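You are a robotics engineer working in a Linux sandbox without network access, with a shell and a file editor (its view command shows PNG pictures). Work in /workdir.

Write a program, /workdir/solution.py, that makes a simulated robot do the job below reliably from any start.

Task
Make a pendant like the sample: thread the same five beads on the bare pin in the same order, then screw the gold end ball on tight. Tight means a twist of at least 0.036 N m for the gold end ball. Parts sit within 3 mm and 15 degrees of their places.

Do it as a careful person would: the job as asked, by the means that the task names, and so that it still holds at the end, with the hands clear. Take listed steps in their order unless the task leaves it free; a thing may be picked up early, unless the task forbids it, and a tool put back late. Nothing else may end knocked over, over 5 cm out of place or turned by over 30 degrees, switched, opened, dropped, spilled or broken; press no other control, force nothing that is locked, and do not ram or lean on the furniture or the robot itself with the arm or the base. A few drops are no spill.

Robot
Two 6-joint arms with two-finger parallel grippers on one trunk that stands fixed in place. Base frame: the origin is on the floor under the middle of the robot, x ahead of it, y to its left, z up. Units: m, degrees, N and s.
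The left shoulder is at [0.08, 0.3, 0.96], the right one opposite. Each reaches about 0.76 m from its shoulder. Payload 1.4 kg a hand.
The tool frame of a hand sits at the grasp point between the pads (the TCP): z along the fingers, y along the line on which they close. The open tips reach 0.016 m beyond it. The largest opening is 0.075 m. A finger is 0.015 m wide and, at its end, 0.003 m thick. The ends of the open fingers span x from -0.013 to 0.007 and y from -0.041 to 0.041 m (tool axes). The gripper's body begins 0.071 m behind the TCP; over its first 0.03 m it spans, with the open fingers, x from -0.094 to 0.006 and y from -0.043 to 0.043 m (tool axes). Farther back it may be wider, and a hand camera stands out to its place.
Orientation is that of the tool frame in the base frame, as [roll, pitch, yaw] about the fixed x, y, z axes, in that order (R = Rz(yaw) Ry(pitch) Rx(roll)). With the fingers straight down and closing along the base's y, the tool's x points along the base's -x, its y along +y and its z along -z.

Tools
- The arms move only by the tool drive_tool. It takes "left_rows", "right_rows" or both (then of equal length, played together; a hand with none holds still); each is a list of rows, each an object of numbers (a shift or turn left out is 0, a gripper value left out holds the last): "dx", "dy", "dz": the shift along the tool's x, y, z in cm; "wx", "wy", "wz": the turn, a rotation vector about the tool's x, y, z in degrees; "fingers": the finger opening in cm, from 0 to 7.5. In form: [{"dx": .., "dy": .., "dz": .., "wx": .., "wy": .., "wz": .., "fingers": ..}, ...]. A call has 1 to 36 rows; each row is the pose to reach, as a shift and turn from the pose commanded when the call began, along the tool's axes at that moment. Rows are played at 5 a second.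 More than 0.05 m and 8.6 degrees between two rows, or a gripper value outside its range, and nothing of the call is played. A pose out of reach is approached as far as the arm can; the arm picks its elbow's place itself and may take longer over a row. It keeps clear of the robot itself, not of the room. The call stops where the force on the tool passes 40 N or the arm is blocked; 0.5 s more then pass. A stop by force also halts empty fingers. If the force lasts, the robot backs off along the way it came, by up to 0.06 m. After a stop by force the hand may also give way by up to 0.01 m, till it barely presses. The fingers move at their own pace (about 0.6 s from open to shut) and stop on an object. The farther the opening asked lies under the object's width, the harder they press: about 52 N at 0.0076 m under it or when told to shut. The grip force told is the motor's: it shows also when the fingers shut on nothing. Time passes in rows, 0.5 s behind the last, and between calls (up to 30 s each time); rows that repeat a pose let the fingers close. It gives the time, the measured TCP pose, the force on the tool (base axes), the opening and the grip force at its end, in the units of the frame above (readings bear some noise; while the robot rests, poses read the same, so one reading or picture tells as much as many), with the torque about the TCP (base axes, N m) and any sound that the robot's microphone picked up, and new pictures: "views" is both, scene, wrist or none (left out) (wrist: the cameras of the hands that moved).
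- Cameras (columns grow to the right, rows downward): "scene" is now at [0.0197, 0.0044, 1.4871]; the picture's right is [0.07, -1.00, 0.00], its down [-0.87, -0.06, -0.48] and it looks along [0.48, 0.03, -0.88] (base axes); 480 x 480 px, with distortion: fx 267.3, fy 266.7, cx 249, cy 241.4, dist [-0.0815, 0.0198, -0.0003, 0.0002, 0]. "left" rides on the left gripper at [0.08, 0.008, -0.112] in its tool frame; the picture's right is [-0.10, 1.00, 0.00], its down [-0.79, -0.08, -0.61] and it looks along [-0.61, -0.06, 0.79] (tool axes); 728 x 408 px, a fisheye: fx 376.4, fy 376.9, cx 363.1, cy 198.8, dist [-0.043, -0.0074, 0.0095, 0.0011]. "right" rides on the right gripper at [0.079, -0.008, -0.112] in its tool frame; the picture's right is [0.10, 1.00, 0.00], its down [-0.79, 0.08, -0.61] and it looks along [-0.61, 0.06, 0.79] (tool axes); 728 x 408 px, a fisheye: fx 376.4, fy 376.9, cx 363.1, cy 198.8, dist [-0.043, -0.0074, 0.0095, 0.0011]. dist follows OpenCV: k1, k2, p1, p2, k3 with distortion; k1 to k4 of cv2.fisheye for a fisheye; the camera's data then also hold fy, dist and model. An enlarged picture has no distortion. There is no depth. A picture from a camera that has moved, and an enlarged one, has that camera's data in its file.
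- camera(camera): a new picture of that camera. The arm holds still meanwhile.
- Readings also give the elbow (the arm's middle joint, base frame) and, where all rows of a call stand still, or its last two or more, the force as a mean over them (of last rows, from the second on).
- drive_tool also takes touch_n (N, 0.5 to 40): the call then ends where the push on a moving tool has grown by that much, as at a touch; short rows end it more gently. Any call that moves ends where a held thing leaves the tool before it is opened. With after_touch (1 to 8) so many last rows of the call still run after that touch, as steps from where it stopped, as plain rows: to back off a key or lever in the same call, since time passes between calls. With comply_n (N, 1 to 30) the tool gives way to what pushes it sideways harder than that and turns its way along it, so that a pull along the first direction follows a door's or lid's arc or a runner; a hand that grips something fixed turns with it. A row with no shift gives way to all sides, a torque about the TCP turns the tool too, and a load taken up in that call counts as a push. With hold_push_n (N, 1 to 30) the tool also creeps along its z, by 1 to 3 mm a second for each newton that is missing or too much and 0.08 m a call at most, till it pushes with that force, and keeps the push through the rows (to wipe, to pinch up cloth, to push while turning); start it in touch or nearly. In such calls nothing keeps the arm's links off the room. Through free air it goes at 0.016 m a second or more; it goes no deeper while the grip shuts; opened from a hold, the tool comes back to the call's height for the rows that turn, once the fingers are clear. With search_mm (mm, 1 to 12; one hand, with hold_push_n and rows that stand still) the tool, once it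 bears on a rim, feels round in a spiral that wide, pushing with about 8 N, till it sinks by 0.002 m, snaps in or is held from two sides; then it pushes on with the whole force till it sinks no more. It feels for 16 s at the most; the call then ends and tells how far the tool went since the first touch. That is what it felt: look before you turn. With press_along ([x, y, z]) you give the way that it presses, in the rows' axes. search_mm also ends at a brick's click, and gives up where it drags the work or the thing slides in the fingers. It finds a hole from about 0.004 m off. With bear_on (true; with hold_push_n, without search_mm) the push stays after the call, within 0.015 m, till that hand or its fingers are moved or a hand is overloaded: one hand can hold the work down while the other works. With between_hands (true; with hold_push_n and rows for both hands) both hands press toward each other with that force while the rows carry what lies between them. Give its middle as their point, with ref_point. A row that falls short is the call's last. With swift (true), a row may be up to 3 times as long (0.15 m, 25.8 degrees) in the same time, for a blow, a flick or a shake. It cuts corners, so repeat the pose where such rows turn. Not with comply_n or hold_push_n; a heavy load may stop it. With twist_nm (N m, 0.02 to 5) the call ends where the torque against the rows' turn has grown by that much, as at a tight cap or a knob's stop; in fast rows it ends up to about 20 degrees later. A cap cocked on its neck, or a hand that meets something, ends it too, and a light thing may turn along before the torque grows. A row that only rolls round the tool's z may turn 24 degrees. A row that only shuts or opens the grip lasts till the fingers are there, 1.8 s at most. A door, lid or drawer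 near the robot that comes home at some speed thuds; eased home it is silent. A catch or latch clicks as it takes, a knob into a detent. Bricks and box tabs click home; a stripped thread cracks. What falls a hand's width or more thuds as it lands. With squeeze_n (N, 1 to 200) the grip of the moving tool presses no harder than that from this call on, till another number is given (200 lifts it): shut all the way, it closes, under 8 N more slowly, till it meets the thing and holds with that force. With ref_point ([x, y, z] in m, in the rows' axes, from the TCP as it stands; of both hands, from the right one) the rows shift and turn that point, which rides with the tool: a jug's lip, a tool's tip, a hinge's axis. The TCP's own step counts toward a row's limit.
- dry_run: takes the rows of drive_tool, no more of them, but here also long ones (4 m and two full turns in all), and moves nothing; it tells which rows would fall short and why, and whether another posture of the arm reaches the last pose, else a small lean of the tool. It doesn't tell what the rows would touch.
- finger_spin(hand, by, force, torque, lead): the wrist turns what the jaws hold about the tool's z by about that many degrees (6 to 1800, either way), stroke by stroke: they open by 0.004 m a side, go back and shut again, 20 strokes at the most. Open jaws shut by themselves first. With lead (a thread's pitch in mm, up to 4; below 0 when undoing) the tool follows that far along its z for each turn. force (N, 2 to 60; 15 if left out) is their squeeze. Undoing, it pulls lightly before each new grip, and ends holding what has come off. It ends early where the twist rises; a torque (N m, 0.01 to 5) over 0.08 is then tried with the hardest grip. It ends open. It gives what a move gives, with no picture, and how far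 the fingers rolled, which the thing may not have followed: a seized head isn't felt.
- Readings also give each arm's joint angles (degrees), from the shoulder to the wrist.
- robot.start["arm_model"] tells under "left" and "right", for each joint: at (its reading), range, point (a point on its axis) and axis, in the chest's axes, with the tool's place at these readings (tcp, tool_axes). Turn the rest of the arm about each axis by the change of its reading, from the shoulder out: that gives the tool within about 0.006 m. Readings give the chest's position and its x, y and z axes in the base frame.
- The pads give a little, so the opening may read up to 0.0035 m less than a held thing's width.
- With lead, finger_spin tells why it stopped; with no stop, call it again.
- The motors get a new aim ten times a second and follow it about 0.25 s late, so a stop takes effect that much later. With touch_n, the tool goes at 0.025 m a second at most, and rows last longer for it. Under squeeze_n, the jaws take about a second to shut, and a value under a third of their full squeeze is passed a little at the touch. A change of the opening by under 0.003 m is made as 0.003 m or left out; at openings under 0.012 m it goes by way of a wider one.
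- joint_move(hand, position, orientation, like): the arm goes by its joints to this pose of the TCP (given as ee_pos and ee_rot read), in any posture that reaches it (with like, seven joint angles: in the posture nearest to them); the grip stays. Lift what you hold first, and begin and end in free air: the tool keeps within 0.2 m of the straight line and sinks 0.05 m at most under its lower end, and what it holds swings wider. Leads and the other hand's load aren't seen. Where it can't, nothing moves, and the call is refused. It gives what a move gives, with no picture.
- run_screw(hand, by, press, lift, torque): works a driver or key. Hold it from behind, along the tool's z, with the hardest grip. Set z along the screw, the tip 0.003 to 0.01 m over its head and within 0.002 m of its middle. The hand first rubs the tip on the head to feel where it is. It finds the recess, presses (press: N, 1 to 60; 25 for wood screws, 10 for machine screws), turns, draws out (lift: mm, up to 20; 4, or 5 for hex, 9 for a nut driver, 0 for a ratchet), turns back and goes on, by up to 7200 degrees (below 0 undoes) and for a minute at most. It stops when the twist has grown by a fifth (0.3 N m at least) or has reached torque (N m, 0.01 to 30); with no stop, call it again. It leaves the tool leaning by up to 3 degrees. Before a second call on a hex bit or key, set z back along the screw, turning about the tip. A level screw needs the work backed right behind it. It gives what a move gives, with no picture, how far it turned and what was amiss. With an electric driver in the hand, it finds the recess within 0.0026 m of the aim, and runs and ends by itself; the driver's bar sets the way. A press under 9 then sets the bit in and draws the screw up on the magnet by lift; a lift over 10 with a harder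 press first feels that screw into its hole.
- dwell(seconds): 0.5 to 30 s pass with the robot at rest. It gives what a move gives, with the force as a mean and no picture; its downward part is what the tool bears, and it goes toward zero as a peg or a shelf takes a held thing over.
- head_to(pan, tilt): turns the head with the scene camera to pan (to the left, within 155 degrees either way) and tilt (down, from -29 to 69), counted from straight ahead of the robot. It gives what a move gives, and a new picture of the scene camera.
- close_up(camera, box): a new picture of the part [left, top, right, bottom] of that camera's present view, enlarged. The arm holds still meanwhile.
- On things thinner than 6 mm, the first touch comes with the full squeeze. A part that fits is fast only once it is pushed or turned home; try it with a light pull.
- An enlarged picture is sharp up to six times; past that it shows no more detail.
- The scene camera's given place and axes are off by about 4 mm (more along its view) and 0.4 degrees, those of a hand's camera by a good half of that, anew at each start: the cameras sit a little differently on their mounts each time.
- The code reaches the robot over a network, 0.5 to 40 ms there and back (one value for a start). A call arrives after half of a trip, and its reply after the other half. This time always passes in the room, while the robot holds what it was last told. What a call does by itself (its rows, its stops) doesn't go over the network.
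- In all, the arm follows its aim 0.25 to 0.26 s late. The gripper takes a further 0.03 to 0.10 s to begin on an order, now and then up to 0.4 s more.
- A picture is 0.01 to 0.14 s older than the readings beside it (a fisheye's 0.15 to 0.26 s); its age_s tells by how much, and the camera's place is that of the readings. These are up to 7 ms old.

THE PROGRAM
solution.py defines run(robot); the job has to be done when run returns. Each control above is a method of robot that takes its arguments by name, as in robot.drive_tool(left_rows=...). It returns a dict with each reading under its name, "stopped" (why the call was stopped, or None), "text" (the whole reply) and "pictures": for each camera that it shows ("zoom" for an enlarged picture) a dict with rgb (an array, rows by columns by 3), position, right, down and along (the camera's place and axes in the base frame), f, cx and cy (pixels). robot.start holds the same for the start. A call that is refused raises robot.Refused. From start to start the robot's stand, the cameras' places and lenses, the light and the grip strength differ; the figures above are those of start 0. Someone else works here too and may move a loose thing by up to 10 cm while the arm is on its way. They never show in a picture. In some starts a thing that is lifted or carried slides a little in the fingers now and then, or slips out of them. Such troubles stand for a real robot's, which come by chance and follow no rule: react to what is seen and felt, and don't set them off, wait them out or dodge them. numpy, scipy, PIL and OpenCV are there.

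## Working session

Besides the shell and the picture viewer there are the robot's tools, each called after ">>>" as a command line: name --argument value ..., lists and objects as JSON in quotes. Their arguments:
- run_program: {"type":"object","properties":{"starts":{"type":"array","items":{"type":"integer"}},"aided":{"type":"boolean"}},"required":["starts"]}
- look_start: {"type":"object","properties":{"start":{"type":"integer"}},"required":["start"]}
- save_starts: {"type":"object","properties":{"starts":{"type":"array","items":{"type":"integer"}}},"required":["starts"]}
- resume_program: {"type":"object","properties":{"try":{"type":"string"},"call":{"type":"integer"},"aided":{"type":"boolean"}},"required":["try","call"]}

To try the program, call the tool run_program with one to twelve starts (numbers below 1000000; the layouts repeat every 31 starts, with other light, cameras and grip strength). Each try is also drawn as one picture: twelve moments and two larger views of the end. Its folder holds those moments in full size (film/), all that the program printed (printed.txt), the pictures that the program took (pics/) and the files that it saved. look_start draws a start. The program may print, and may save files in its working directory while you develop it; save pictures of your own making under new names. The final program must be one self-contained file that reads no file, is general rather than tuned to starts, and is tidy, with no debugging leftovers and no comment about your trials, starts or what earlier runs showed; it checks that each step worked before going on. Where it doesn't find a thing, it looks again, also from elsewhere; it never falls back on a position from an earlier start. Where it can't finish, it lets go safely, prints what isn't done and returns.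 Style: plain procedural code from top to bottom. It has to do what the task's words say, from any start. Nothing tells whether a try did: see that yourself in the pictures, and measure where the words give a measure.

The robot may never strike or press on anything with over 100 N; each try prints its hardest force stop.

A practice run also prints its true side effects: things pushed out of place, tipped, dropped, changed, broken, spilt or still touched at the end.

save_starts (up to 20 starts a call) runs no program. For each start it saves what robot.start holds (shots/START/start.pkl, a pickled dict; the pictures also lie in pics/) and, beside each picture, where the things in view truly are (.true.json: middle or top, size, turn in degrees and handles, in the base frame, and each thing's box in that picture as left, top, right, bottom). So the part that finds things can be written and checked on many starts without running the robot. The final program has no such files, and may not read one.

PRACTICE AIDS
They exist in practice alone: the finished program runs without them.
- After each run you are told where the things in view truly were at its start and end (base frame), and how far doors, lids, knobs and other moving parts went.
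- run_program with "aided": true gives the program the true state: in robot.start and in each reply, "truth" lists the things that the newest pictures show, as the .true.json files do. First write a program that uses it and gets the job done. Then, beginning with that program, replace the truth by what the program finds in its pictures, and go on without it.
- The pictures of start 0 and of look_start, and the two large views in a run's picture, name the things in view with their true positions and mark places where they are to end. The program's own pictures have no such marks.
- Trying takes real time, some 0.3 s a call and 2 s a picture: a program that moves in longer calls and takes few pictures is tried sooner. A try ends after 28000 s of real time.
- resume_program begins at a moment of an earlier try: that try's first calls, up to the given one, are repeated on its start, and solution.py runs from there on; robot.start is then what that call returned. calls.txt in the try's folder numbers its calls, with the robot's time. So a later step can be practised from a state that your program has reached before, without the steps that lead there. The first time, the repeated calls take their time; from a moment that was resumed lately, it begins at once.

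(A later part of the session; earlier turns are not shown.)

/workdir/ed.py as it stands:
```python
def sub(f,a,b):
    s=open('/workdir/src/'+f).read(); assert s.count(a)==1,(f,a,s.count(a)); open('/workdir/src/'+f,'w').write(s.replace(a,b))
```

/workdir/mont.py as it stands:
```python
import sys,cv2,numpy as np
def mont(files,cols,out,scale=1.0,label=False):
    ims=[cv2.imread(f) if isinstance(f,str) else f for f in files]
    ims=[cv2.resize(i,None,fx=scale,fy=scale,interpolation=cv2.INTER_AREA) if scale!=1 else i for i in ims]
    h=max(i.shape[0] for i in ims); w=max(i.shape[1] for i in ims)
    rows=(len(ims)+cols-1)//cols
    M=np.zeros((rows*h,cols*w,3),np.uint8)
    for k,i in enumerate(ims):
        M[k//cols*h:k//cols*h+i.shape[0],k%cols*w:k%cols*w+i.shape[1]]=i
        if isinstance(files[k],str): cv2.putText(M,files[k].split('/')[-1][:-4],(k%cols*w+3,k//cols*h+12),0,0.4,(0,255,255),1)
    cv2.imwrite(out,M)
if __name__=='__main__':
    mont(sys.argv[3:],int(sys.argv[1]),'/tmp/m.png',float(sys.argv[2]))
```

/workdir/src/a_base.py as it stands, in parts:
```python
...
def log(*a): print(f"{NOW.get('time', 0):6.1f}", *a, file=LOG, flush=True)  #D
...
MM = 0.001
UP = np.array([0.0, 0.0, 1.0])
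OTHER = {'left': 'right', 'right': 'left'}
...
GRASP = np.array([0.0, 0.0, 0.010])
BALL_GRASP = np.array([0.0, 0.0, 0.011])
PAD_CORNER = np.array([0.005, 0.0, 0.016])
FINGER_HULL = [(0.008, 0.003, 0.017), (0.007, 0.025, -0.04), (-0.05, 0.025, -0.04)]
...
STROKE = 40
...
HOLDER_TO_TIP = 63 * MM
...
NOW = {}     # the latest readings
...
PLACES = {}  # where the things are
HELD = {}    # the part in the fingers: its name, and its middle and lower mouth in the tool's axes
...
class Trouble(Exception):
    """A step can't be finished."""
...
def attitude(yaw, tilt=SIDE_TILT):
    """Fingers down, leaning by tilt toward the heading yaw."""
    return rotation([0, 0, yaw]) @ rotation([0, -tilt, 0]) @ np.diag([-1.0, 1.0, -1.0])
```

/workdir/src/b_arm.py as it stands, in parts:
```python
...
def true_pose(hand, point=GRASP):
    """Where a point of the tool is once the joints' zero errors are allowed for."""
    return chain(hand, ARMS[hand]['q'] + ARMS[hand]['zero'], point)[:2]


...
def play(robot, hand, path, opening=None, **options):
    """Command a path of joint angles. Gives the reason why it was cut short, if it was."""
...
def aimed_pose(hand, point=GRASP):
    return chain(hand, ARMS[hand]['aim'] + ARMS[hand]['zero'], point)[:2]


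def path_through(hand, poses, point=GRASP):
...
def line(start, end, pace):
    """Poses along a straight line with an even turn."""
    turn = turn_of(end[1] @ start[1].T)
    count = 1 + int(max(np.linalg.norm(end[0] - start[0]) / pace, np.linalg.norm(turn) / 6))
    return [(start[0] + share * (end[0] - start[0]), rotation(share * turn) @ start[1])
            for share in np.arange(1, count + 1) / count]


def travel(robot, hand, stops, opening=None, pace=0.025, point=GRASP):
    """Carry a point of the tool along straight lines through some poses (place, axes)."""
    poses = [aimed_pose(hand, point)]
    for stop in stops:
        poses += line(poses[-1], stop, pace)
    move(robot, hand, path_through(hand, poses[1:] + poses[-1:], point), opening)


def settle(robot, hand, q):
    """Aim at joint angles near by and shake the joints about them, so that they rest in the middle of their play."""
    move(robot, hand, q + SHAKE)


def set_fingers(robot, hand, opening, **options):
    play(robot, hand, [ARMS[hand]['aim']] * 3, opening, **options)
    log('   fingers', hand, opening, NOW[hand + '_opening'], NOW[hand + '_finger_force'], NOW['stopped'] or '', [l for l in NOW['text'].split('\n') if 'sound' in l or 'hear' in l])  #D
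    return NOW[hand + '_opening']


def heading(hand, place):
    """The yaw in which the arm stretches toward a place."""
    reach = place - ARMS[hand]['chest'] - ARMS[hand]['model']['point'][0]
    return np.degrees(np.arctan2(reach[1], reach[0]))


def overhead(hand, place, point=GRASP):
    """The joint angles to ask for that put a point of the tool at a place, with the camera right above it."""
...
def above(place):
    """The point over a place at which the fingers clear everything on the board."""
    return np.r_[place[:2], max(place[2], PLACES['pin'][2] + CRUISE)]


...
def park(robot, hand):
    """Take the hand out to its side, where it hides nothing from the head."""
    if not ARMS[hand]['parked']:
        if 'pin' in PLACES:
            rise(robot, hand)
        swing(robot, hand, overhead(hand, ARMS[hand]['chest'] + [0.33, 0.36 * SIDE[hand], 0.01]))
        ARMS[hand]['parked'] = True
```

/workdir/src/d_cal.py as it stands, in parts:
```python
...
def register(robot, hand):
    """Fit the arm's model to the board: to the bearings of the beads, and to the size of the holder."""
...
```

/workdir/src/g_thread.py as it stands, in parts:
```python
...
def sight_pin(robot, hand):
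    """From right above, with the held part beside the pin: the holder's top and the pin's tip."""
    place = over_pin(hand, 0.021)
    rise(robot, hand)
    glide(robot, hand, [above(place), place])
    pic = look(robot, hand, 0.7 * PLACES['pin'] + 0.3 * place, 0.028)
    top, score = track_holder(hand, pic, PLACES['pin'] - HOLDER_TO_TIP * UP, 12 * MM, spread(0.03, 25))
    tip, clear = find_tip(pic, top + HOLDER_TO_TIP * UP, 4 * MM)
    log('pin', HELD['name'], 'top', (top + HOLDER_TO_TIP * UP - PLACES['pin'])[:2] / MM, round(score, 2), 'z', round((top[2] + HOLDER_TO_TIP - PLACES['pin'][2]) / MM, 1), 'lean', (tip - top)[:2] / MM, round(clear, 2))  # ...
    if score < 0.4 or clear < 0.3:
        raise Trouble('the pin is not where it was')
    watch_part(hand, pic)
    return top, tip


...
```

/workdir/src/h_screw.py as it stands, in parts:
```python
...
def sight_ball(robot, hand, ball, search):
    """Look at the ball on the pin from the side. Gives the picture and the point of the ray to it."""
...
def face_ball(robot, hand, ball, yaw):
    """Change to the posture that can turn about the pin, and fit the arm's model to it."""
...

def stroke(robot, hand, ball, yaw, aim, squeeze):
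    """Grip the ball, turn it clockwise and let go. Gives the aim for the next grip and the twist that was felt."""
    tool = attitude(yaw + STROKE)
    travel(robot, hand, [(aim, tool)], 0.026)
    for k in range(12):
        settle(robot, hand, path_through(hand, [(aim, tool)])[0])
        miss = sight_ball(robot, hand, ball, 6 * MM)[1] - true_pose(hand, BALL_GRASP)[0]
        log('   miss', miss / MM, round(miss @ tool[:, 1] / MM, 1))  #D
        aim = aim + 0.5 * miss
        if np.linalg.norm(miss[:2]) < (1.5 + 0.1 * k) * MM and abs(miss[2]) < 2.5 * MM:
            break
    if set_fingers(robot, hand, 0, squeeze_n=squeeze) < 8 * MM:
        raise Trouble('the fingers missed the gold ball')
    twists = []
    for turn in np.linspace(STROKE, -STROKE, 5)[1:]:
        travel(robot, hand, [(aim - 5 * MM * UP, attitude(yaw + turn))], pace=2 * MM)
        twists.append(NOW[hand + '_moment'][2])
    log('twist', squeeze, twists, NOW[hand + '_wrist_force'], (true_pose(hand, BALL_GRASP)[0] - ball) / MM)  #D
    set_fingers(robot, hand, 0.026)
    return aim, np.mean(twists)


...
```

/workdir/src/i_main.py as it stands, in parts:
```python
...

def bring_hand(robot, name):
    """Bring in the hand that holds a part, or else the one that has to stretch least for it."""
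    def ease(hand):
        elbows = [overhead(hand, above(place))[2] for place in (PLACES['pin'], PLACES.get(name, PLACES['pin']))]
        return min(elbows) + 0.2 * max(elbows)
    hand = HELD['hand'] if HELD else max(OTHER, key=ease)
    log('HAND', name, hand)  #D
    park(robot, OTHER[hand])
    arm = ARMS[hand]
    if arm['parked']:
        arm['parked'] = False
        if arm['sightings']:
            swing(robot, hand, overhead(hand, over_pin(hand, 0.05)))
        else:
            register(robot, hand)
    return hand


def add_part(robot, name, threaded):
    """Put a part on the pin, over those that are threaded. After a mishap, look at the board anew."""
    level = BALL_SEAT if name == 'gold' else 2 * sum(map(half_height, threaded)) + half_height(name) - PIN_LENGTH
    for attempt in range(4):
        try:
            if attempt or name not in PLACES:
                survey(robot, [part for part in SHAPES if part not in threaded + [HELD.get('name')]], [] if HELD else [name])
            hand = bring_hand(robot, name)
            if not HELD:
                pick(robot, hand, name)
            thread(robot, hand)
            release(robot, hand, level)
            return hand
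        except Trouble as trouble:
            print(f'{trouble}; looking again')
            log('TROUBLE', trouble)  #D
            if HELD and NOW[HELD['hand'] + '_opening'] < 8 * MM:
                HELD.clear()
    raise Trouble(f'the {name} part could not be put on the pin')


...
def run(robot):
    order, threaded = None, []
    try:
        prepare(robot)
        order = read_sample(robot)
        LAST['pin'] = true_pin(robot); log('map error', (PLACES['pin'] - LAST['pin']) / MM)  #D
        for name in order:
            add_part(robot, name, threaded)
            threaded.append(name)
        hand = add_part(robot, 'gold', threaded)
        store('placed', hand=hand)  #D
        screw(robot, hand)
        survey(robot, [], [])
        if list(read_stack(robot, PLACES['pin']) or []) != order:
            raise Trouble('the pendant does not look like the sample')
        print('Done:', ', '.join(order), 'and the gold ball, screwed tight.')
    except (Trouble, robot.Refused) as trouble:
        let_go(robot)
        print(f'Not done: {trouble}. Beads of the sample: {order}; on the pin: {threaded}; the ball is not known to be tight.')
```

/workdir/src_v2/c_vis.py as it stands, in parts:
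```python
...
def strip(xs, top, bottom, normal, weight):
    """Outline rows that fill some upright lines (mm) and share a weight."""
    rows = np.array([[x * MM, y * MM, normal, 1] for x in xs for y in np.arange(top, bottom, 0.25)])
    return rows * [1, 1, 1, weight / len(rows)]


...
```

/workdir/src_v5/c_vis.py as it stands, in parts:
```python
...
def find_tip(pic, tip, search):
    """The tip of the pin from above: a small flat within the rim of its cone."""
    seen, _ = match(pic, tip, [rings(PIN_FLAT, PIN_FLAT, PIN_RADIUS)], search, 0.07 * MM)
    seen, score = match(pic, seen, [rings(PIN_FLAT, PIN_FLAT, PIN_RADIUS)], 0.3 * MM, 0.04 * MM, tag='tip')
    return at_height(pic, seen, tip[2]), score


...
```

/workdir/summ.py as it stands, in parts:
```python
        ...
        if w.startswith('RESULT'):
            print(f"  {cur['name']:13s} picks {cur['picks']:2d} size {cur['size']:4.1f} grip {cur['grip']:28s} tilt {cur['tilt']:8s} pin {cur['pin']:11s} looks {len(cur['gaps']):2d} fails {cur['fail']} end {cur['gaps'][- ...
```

```bash
cd /workdir && sed -n '/HAND gold/,$p' runs/037_start10/dbg.txt | grep -v -E "board|holder \[|balls|survey" | cut -c1-200 | sed -n '25,52p'; grep -E "survey|map error" runs/037_start10/dbg.txt | head -9; cat runs/037_start27/calls.txt | tail -12 | cut -c1-150
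```

```text
 355.6 zeros right [ 0.74 -1.7   0.45 -0.35 -0.73  3.62] [0.3 0.5 0.2]
 358.1     sight blue 0.68 [1.62 2.42]
 358.1     sight red 0.63 [ 1.34 -2.54]
 358.1     sight gold 0.43 [ 0.93 -6.84]
 358.1 zeros right [-1.08 -0.23 -1.81  1.06 -4.15  2.22] [0.2 0.4 0.9 1.5 0.8 1. ]
 358.1     sight blue 0.68 [-0.19 -0.18]
 358.1     sight red 0.63 [-0.13 -0.39]
 358.1     sight gold 0.44 [-0.26 -0.9 ]
 358.1 zeros right [-1.08 -0.23 -1.82  1.07 -4.13  2.26] [0.2 0.4 0.9 1.5 0.8 1. ]
 360.2 zeros right [-0.22 -2.96  3.2  -2.41 -2.61  2.89] [1.  1.7 1.  0.5 1.5 1.9 2.9]
 364.2 first gold 0.76 vs map [-1.58  1.52] ([-50, -155, -70], 0)
 368.5 pick gold miss [ 2.59  2.36 -9.59] -3.31 score 0.77 size -1.0
 371.2 pick gold miss [ 0.84 -0.52  1.  ] 0.09 score 0.79 size -0.7
 373.7    fingers right 0 0.013 9.3  []
 373.7   gripped [ 1.02 -0.17 10.12] ([-50, -155, -70], 0)
 382.0 pin gold top [3.11 2.67] 0.75 z 2.2 lean [1.76 0.19] 0.25
 382.0 TROUBLE the pin is not where it was
 390.7 HAND gold right
 403.0 pin gold top [3.73 2.27] 0.71 z 0.5 lean [ 3.2  -2.01] 0.26
 403.0 TROUBLE the pin is not where it was
 411.6 HAND gold right
 424.0 pin gold top [3.6  2.03] 0.78 z -0.1 lean [1.75 0.1 ] 0.25
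 424.0 TROUBLE the pin is not where it was
 432.6 HAND gold right
 445.6 pin gold top [3.97 2.5 ] 0.69 z 5.6 lean [1.89 0.11] 0.24
 445.6 TROUBLE the pin is not where it was
 447.1    fingers left 0.03 0.0307 0.0  []
 455.2    fingers right 0.03 0.03 0.0  []
  19.2 survey green [501.87 152.57 823.98] 0.62
  19.2 survey pink [501.2  197.28 823.98] 0.62
  19.2 survey blue [427.37 152.45 823.98] 0.67
  19.2 survey red [423.97 -21.88 822.98] 0.63
  19.2 survey white [426.64 197.18 824.98] 0.74
  19.2 survey gold [ 424.84 -112.14  824.98] 0.54
  19.2 survey silver [423.87 -67.02 822.98] 0.48
  19.2 survey black [425.97 107.67 822.98] 0.47
  19.2 map error [-2.72 -6.98 -0.52]
332 503.2 s drive_tool
333 504.7 s drive_tool
334 506.2 s drive_tool
335 507.6 s drive_tool
336 511.1 s drive_tool
337 513.7 s drive_tool
338 513.7 s close_up
339 515.5 s drive_tool
340 516.6 s drive_tool
341 518.0 s drive_tool
342 519.5 s drive_tool
343 526.7 s drive_tool
```

```bash
cd /workdir && python3 summ.py 037 | cut -c1-150 | awk '{print}' | sed -e 's/holder>=//' -e 's/  */ /g' | awk 'length<20 || /fails [1-9]/ || /gold/'
```

```text
037_start10
 black left picks 4 size -4.3 grip [-0.55 0.17 9.04] t0 tilt 0.57/6 pin z-1.2 0.62 looks 23 fails 1 end -8.0 gaperr -3.3 0.61
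037_start11
 gold right picks 2 size -0.2 grip [-0.55 -0.05 8.67] t0 tilt pin z-0.6 0.6 looks 10 fails 0 end -5.6 gaperr -0.8 0.64
037_start12
 white right picks 2 size 1.4 grip [ 0.23 0. 10.38] t0 tilt 0.67/1 pin z-0.6 0.61 looks 14 fails 1 end -13.4 gaperr -0.9 0.75
 gold right picks 4 size -1.7 grip [-0.49 0.11 11.25] t0 tilt pin z-2.8 0.65 looks 13 fails 0 end -2.3 gaperr 2.6 0.77
037_start14
 gold right picks 3 size -1.9 grip [-0.32 -0.81 11.1 ] t0 tilt pin z0.6 0.65 looks 13 fails 0 end -5.4 gaperr -0.3 0.75
037_start15
 silver right picks 6 size 0.5 grip [ 0.48 -0.69 9.83] t0 tilt 0.61/1 pin z-0.6 0.66 looks 18 fails 1 end -11.3 gaperr -1.3 0.71
 white left picks 4 size -1.8 grip [0.07 0.66 9.51] t0 tilt 0.67/1 pin z0.0 0.67 looks 16 fails 1 end -8.8 gaperr 1.2 0.66
 gold right picks 2 size 1.9 grip [1.33 0.39 9.24] t0 tilt pin z0.0 0.59 looks 16 fails 0 end -6.5 gaperr -1.1 0.73
037_start16
 green left picks 11 size -1.2 grip [-0.66 -0.86 12.55] t0 tilt 0.64/2 pin z-0.6 0.61 looks 14 fails 1 end -9.1 gaperr -0.3 0.68
 gold right picks 3 size -2.8 grip [ 0.17 0.13 10.71] t0 tilt pin z3.0 0.59 looks 17 fails 0 end -7.9 gaperr -3.2 0.54
037_start19
 green right picks 3 size 0.1 grip [-0.06 -0.12 10.2 ] t0 tilt 0.6/1 pin z-1.1 0.7 looks 16 fails 1 end -13.0 gaperr -1.6 0.68
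 gold right picks 2 size -0.7 grip [-0.29 -0.94 9.31] t0 tilt pin z-1.1 0.68 looks 21 fails 1 end -4.4 gaperr 1.0 0.68
037_start22
 black right picks 5 size -1.9 grip [-2.02 -1.05 9.65] t0 tilt 0.53/1 pin z0.0 0.61 looks 15 fails 1 end -13.6 gaperr -4.1 0.72
 gold right picks 6 size -0.8 grip [-0.57 -0.13 10.44] t0 tilt pin z-0.6 0.64 looks 12 fails 0 end -5.3 gaperr -0.5 0.73
037_start23
 gold right picks 4 size 0.3 grip [-0.22 0.74 9.03] t0 tilt pin z-0.0 0.65 looks 10 fails 0 end -5.5 gaperr -0.6 0.73
037_start24
 green right picks 2 size -0.0 grip [ 0.21 0.4 11.99] t0 tilt 0.63/1 pin z-0.5 0.65 looks 22 fails 1 end -9.2 gaperr -0.4 0.66
 gold right picks 8 size -0.5 grip [ 0.57 -0.06 9.44] t0 tilt pin z-1.1 0.65 looks 20 fails 1 end -5.0 gaperr 0.6 0.71
037_start27
 pink left picks 4 size -0.6 grip [ 1.08 -1.2 9.59] t0 tilt 0.66/1 pin z0.5 0.66 looks 16 fails 1 end -9.2 gaperr -0.0 0.74
 gold right picks 8 size 0.7 grip [-0.2 -0.21 10.37] t0 tilt pin z-1.2 0.73 looks 14 fails 0 end -3.6 gaperr 0.6 0.70
037_start8
 gold right picks 2 size -0.1 grip [-0.06 0.32 11.26] t0 tilt pin z-0.6 0.63 looks 12 fails 0 end -4.4 gaperr 0.5 0.74
```

```bash
cd /workdir/runs/037_start10 && ls d*tip.jpg | tail -7 | tr '\n' ' '; F=$(ls d*tip.jpg | tail -5); N=$(ls d*tip.jpg | tail -4 | head -1 | cut -c2-4); python3 ../../mont.py 4 1 $F $(ls d*holder.jpg | awk -v n=$N 'substr($0,2,3)+0>=n-4 && substr($0,2,3)+0<n'); grep -n close_up calls.txt | awk '$2>381 && $2<383'; ls pics | wc -l
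```

```text
d169_tip.jpg d210_tip.jpg d230_tip.jpg d318_tip.jpg d325_tip.jpg d332_tip.jpg d339_tip.jpg 265:265 382.0 s close_up
272
```

View /tmp/m.png

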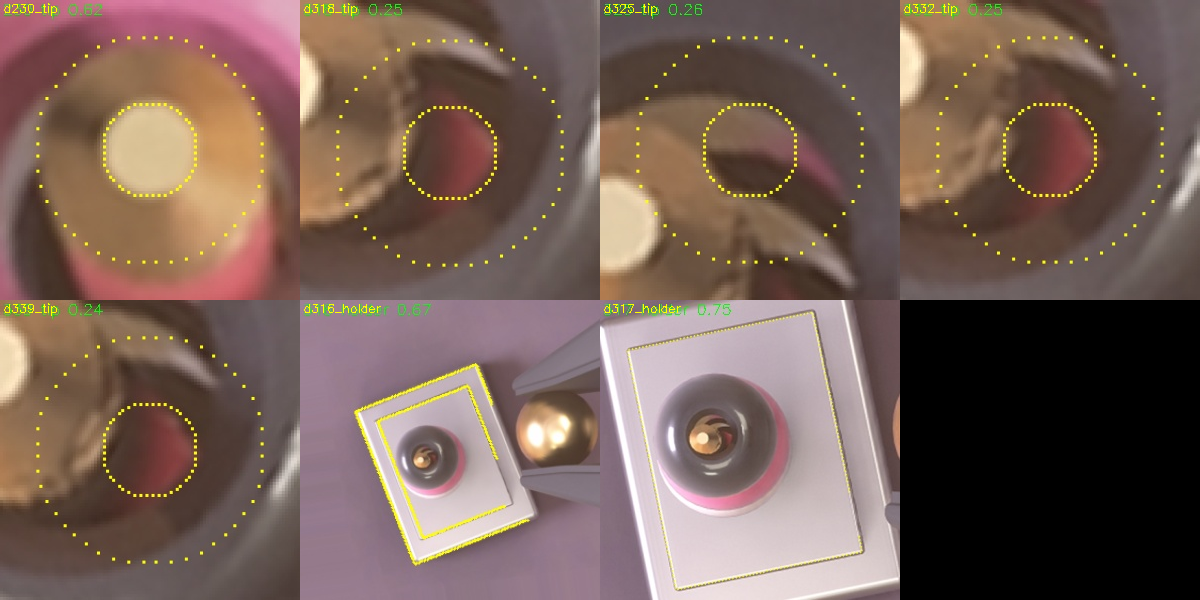

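```bash
cd /workdir/runs && for s in 27 11 16; do ls 037_start$s/pics/*zoom.png | tail -3; done > /tmp/l.txt; python3 ../mont.py 3 0.55 $(cat /tmp/l.txt); python3 -c "
import cv2; print(cv2.imread('/tmp/m.png').shape)"; python3 - <<'EOF'
import re,glob,numpy as np
def nums(s): return [float(x) for x in re.findall(r'-?\d+\.?\d*',s)]
for d in sorted(glob.glob('/workdir/runs/03[67]*')):
    out=[]
    for blk in open(d+'/dbg.txt').read().split('HAND ')[1:]:
        L=[l[7:].strip() for l in blk.split('RESULT')[0].split('\n')]
        g=[nums(l)[:3] for l in L if l.startswith('gripped')]
        H=np.array([nums(l.split('held')[1])[:3] for l in L if l.startswith('gap') and nums(l)[0]>2])
        if g and len(H): out.append(f'{np.linalg.norm(H[0]-g[0]):.1f}/{np.linalg.norm(H-H[0],axis=1).max():.1f}')
    print(d[14:],out)
EOF
```

```text
(1200, 1200, 3)
036_start1 ['0.4/0.1', '0.1/0.1', '0.7/0.1', '0.5/0.0', '0.3/0.1', '0.7/0.0']
036_start2 ['0.9/0.2', '0.9/0.1', '0.8/0.1', '0.2/0.0', '0.2/0.1', '0.4/0.1']
036_start4 ['0.4/0.1', '1.0/0.1', '0.5/0.4']
036_start7 ['0.3/0.2', '0.4/0.1', '0.4/0.2', '0.3/0.1', '0.1/0.2', '0.2/0.0']
037_start10 ['0.1/0.1', '1.2/0.1', '1.2/0.2', '1.0/0.1', '0.3/0.1']
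037_start11 ['0.8/0.1', '0.1/0.0', '1.1/0.1', '0.7/0.1', '0.2/0.0', '0.0/0.1']
037_start12 ['0.3/0.1', '0.4/0.0', '0.2/0.1', '0.8/0.0', '0.4/0.1', '0.2/0.1']
037_start14 ['0.2/0.1', '0.4/0.0', '0.2/0.1', '0.3/0.1', '0.4/0.1', '0.7/0.1']
037_start15 ['0.3/0.1', '0.7/0.1', '0.4/0.3', '0.7/0.0', '0.6/0.1', '0.5/0.1']
037_start16 ['0.8/0.1', '1.0/0.2', '0.8/0.1', '0.2/0.1', '0.8/0.1', '0.3/0.1']
037_start19 ['0.7/0.1', '0.8/0.1', '1.1/0.1', '0.2/0.2', '0.6/0.1', '1.1/0.1']
037_start22 ['1.0/0.1', '0.7/0.1', '0.6/0.2', '0.4/0.1', '1.3/0.1', '0.1/0.1']
037_start23 ['0.2/0.1', '0.2/0.1', '0.5/0.2', '1.9/0.1', '0.3/0.1', '0.7/0.0']
037_start24 ['0.4/0.1', '0.8/0.0', '1.2/0.1', '0.8/0.0', '0.5/0.0', '0.1/0.1']
037_start27 ['0.5/0.1', '0.4/0.1', '0.6/0.1', '1.4/0.1', '0.8/0.2', '0.5/0.2']
037_start8 ['0.7/0.1', '0.5/0.1', '0.9/0.1', '0.2/0.1', '0.2/0.0', '0.5/0.1']
```

View /tmp/m.png

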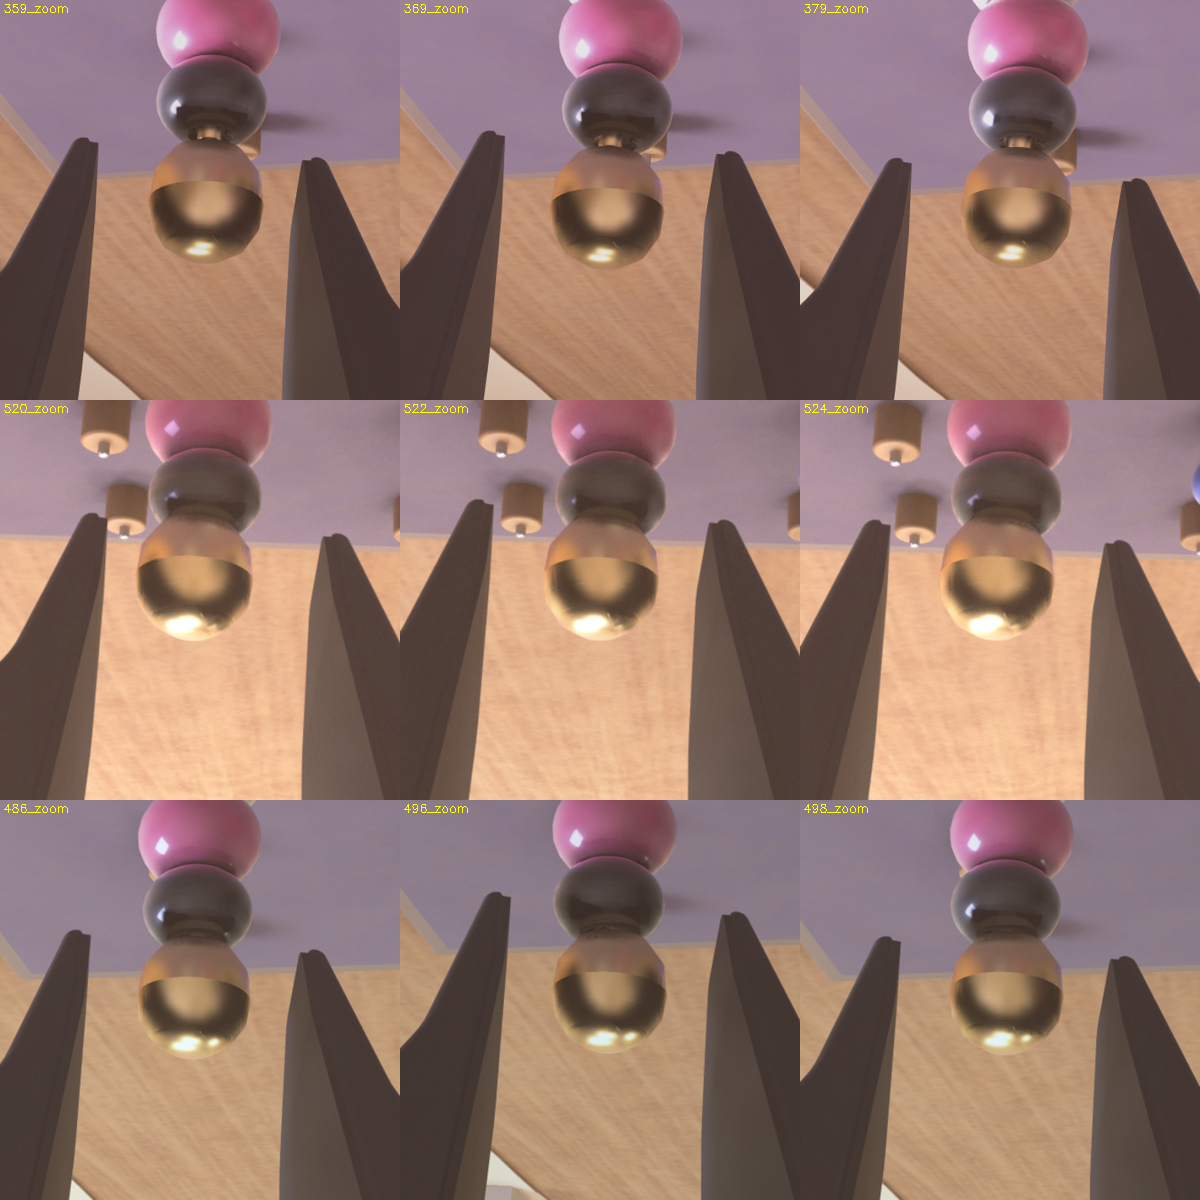

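```bash
cd /workdir && for d in runs/037_start*; do echo -n "${d:14} "; grep STROKE $d/dbg.txt | awk '{printf "%d ", $4*1000}'; echo; done; grep -E "twist|fingers right 0 " runs/037_start22/dbg.txt | tail -12 | cut -c1-150; python3 - <<'EOF'
import re,glob,numpy as np
def nums(s): return [float(x) for x in re.findall(r'-?\d+\.?\d*',s)]
for d in sorted(glob.glob('/workdir/runs/037*')):
    L=open(d+'/dbg.txt').read().split('STORED')
    if len(L)<2: continue
    L=[l[7:].strip() for l in L[1].split('\n')]
    B=np.array([nums(l)[:4] for l in L if l.startswith('ball ')][4:])
    T=np.array([nums(l)[-3:] for l in L if l.startswith('twist')])
    print(d[14:],len(B),'score',B[:,0].min(),'depth',B[:,3].mean().round(1),B[:,3].std().round(1),'end-of-stroke',T.mean(0).round(1),T.std(0).round(1))
EOF
```

```text
10 
11 22 40 42 32 30 23 42 32 28 53 45 30 45 52 38 58 35 40 
12 55 58 45 48 42 55 45 35 48 42 62 58 75 48 40 50 48 40 120 135 
14 32 50 42 25 42 28 45 40 38 40 52 48 38 42 42 28 40 38 57 132 135 
15 38 28 25 53 65 22 38 48 32 45 32 38 42 62 32 30 15 32 82 148 140 
16 45 58 40 50 40 38 45 60 35 68 
19 28 53 30 25 55 25 40 55 28 48 35 48 48 40 38 38 40 50 68 135 145 
22 45 55 42 35 27 58 58 35 45 53 48 40 30 32 55 38 38 38 82 158 165 
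23 48 60 35 42 32 38 53 42 48 55 32 40 55 32 35 48 45 55 92 138 145 
24 45 32 28 42 40 38 38 42 48 30 32 42 53 35 30 68 25 53 95 145 
27 50 58 
8 38 42 40 45 42 42 32 42 12 45 40 35 55 48 45 48 28 42 85 160 128 
 800.0    fingers right 0 0.0127 23.6  []
 806.2 twist 25 [0.04, 0.04, 0.04, 0.03] [-3.8, -3.2, -0.3] [ 0.    0.12 -1.31]
 815.7    fingers right 0 0.0125 25.4  []
 821.8 twist 25 [0.08, -0.01, 0.05, 0.03] [-3.0, -3.3, -0.6] [-1.93  1.58 -3.98]
 831.5    fingers right 0 0.0127 21.8  []
 837.6 twist 25 [0.03, 0.06, 0.02, 0.04] [-1.6, -0.8, -0.4] [-0.86  1.   -4.05]
 849.5    fingers right 0 0.0129 21.7  []
 855.7 twist 25 [0.06, 0.07, 0.11, 0.09] [-1.6, -0.6, -0.1] [-0.95  0.76 -1.55]
 864.7    fingers right 0 0.0127 24.3  []
 870.9 twist 25 [0.1, 0.19, 0.19, 0.15] [-3.5, -3.8, -0.2] [ 0.79  0.87 -1.44]
 880.1    fingers right 0 0.0127 23.9  []
 886.3 twist 25 [0.18, 0.14, 0.13, 0.21] [-3.7, -4.7, -0.1] [-0.78 -0.42 -3.45]
037_start11 31 score 0.39 depth 3.3 1.1 end-of-stroke [-0.3 -0.1 -1.7] [0.8 0.8 1.4]
037_start12 26 score 0.42 depth 2.1 1.3 end-of-stroke [-0.3  1.3 -1.9] [0.5 0.6 1.3]
037_start14 30 score 0.39 depth 1.1 1.6 end-of-stroke [ 0.3  0.1 -1.2] [0.6 0.3 1.1]
037_start15 23 score 0.39 depth 0.6 1.1 end-of-stroke [ 0.1  0.6 -2.5] [1.3 0.7 1. ]
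037_start16 28 score 0.4 depth 0.8 1.4 end-of-stroke [-0.5  0.6 -1.1] [0.7 0.8 1.9]
037_start19 28 score 0.43 depth 1.8 1.0 end-of-stroke [ 1.1 -0.5 -1.9] [0.8 0.7 1.4]
037_start22 38 score 0.41 depth -1.5 1.3 end-of-stroke [-0.4  0.4 -2. ] [0.8 0.6 1.7]
037_start23 33 score 0.39 depth 1.9 1.5 end-of-stroke [ 0.3 -0.2 -1.7] [1.2 0.5 1.3]
037_start24 31 score 0.39 depth 1.2 1.5 end-of-stroke [ 0.   0.  -2.5] [1.  0.7 1.2]
037_start27 6 score 0.45 depth 0.3 1.0 end-of-stroke [-1.5  0.1 -0.5] [0.8 0.1 0.2]
037_start8 28 score 0.41 depth -0.3 1.0 end-of-stroke [-0.8 -0.4 -2.8] [0.8 0.6 1. ]
```

```bash
cd /workdir && cat > /tmp/e3.py <<'EOF'
import sys; sys.path.insert(0,'/workdir')
from ed import sub
sub('a_base.py',"BALL_GRASP = np.array([0.0, 0.0, 0.011])\n","")
sub('g_thread.py',"find_tip(pic, top + HOLDER_TO_TIP * UP, 4 * MM)","find_tip(pic, top + HOLDER_TO_TIP * UP, 7 * MM)")
sub('g_thread.py',"score < 0.4 or clear < 0.3","score < 0.4 or clear < 0.36")
s=open('/workdir/src/h_screw.py').read()
i=s.index('def stroke')
s=s[:i]+'''def stroke(robot, hand, ball, yaw, aim, grasp, squeeze):
    """Grip the ball, turn it clockwise and let go. Gives the next aim, and the twist felt unless the grip was lost."""
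    tool = attitude(yaw + STROKE)
    travel(robot, hand, [(aim, tool)], 0.026)
    for k in range(12):
        settle(robot, hand, path_through(hand, [(aim, tool)])[0])
        miss = sight_ball(robot, hand, ball, 6 * MM)[1] - true_pose(hand, grasp)[0]
        log('   miss', miss / MM, round(miss @ tool[:, 1] / MM, 1))  #D
        aim = aim + 0.5 * miss
        if np.linalg.norm(miss[:2]) < (1.5 + 0.1 * k) * MM and abs(miss[2]) < (2 + 0.1 * k) * MM:
            break
    set_fingers(robot, hand, 0, squeeze_n=squeeze)
    twists = []
    for turn in np.linspace(STROKE, -STROKE, 5)[1:]:
        if NOW[hand + '_opening'] < 8 * MM or NOW['stopped']:
            break
        poses = line(aimed_pose(hand), (aim - 5 * MM * UP, attitude(yaw + turn)), 2 * MM)
        if not play(robot, hand, path_through(hand, poses + poses[-1:])):
            twists.append(NOW[hand + '_moment'][2])
    log('twist', squeeze, twists, NOW[hand + '_wrist_force'], (true_pose(hand, grasp)[0] - ball) / MM)  #D
    set_fingers(robot, hand, 0.026)
    return aim, np.mean(twists) if len(twists) == 4 else None


def screw(robot, hand):
    """Turn the ball stroke by stroke, till the fingers slip on it at several times the twist asked for."""
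    ball = PLACES['pin'] + 1 * MM * UP
    yaw = heading(hand, ball)
    face_ball(robot, hand, ball, yaw)
    aim, grasp, twists = ball, GRASP, []
    for _ in range(45):
        aim, twist = stroke(robot, hand, ball, yaw, aim, grasp, 10 if len(twists) < 4 else 25)
        log('STROKE', len(twists), twist and round(twist, 3))  #D
        if twist is None:
            grasp = np.maximum(grasp - [0, 0, 0.8 * MM], 0.75 * GRASP)
            continue
        twists.append(twist)
        if len(twists) > 6 and min(twists[-2:]) > np.median(twists[:-2]) + 0.05:
            return
    raise Trouble('the gold ball did not come tight')
'''
open('/workdir/src/h_screw.py','w').write(s)
sub('i_main.py','''def bring_hand(robot, name):
    """Bring in the hand that holds a part, or else the one that has to stretch least for it."""
    def ease(hand):
        elbows = [overhead(hand, above(place))[2] for place in (PLACES['pin'], PLACES.get(name, PLACES['pin']))]
        return min(elbows) + 0.2 * max(elbows)
    hand = HELD['hand'] if HELD else max(OTHER, key=ease)
    log('HAND', name, hand)  #D
    park(robot, OTHER[hand])
''','''def hand_for(name):
    """The hand that has to stretch least for a part and the pin."""
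    def ease(hand):
        elbows = [overhead(hand, above(place))[2] for place in (PLACES['pin'], PLACES.get(name, PLACES['pin']))]
        return min(elbows) + 0.2 * max(elbows)
    return max(OTHER, key=ease)


def bring(robot, hand):
    """Bring a hand over the board, with the other out of its way."""
    park(robot, OTHER[hand])
''')
sub('i_main.py','''            register(robot, hand)
    return hand
''','''            register(robot, hand)
''')
sub('i_main.py','''            hand = bring_hand(robot, name)
''','''            hand = HELD['hand'] if HELD else hand_for(name)
            log('HAND', name, hand)  #D
            bring(robot, hand)
''')
sub('i_main.py','''        for name in order:
            add_part''','''        for hand in reversed(dict.fromkeys(map(hand_for, order + ['gold']))):
            bring(robot, hand)
        for name in order:
            add_part''')
EOF
python3 /tmp/e3.py; ./mk.sh x16.py; python3 -V
```

```text
Python 3.13.15
```

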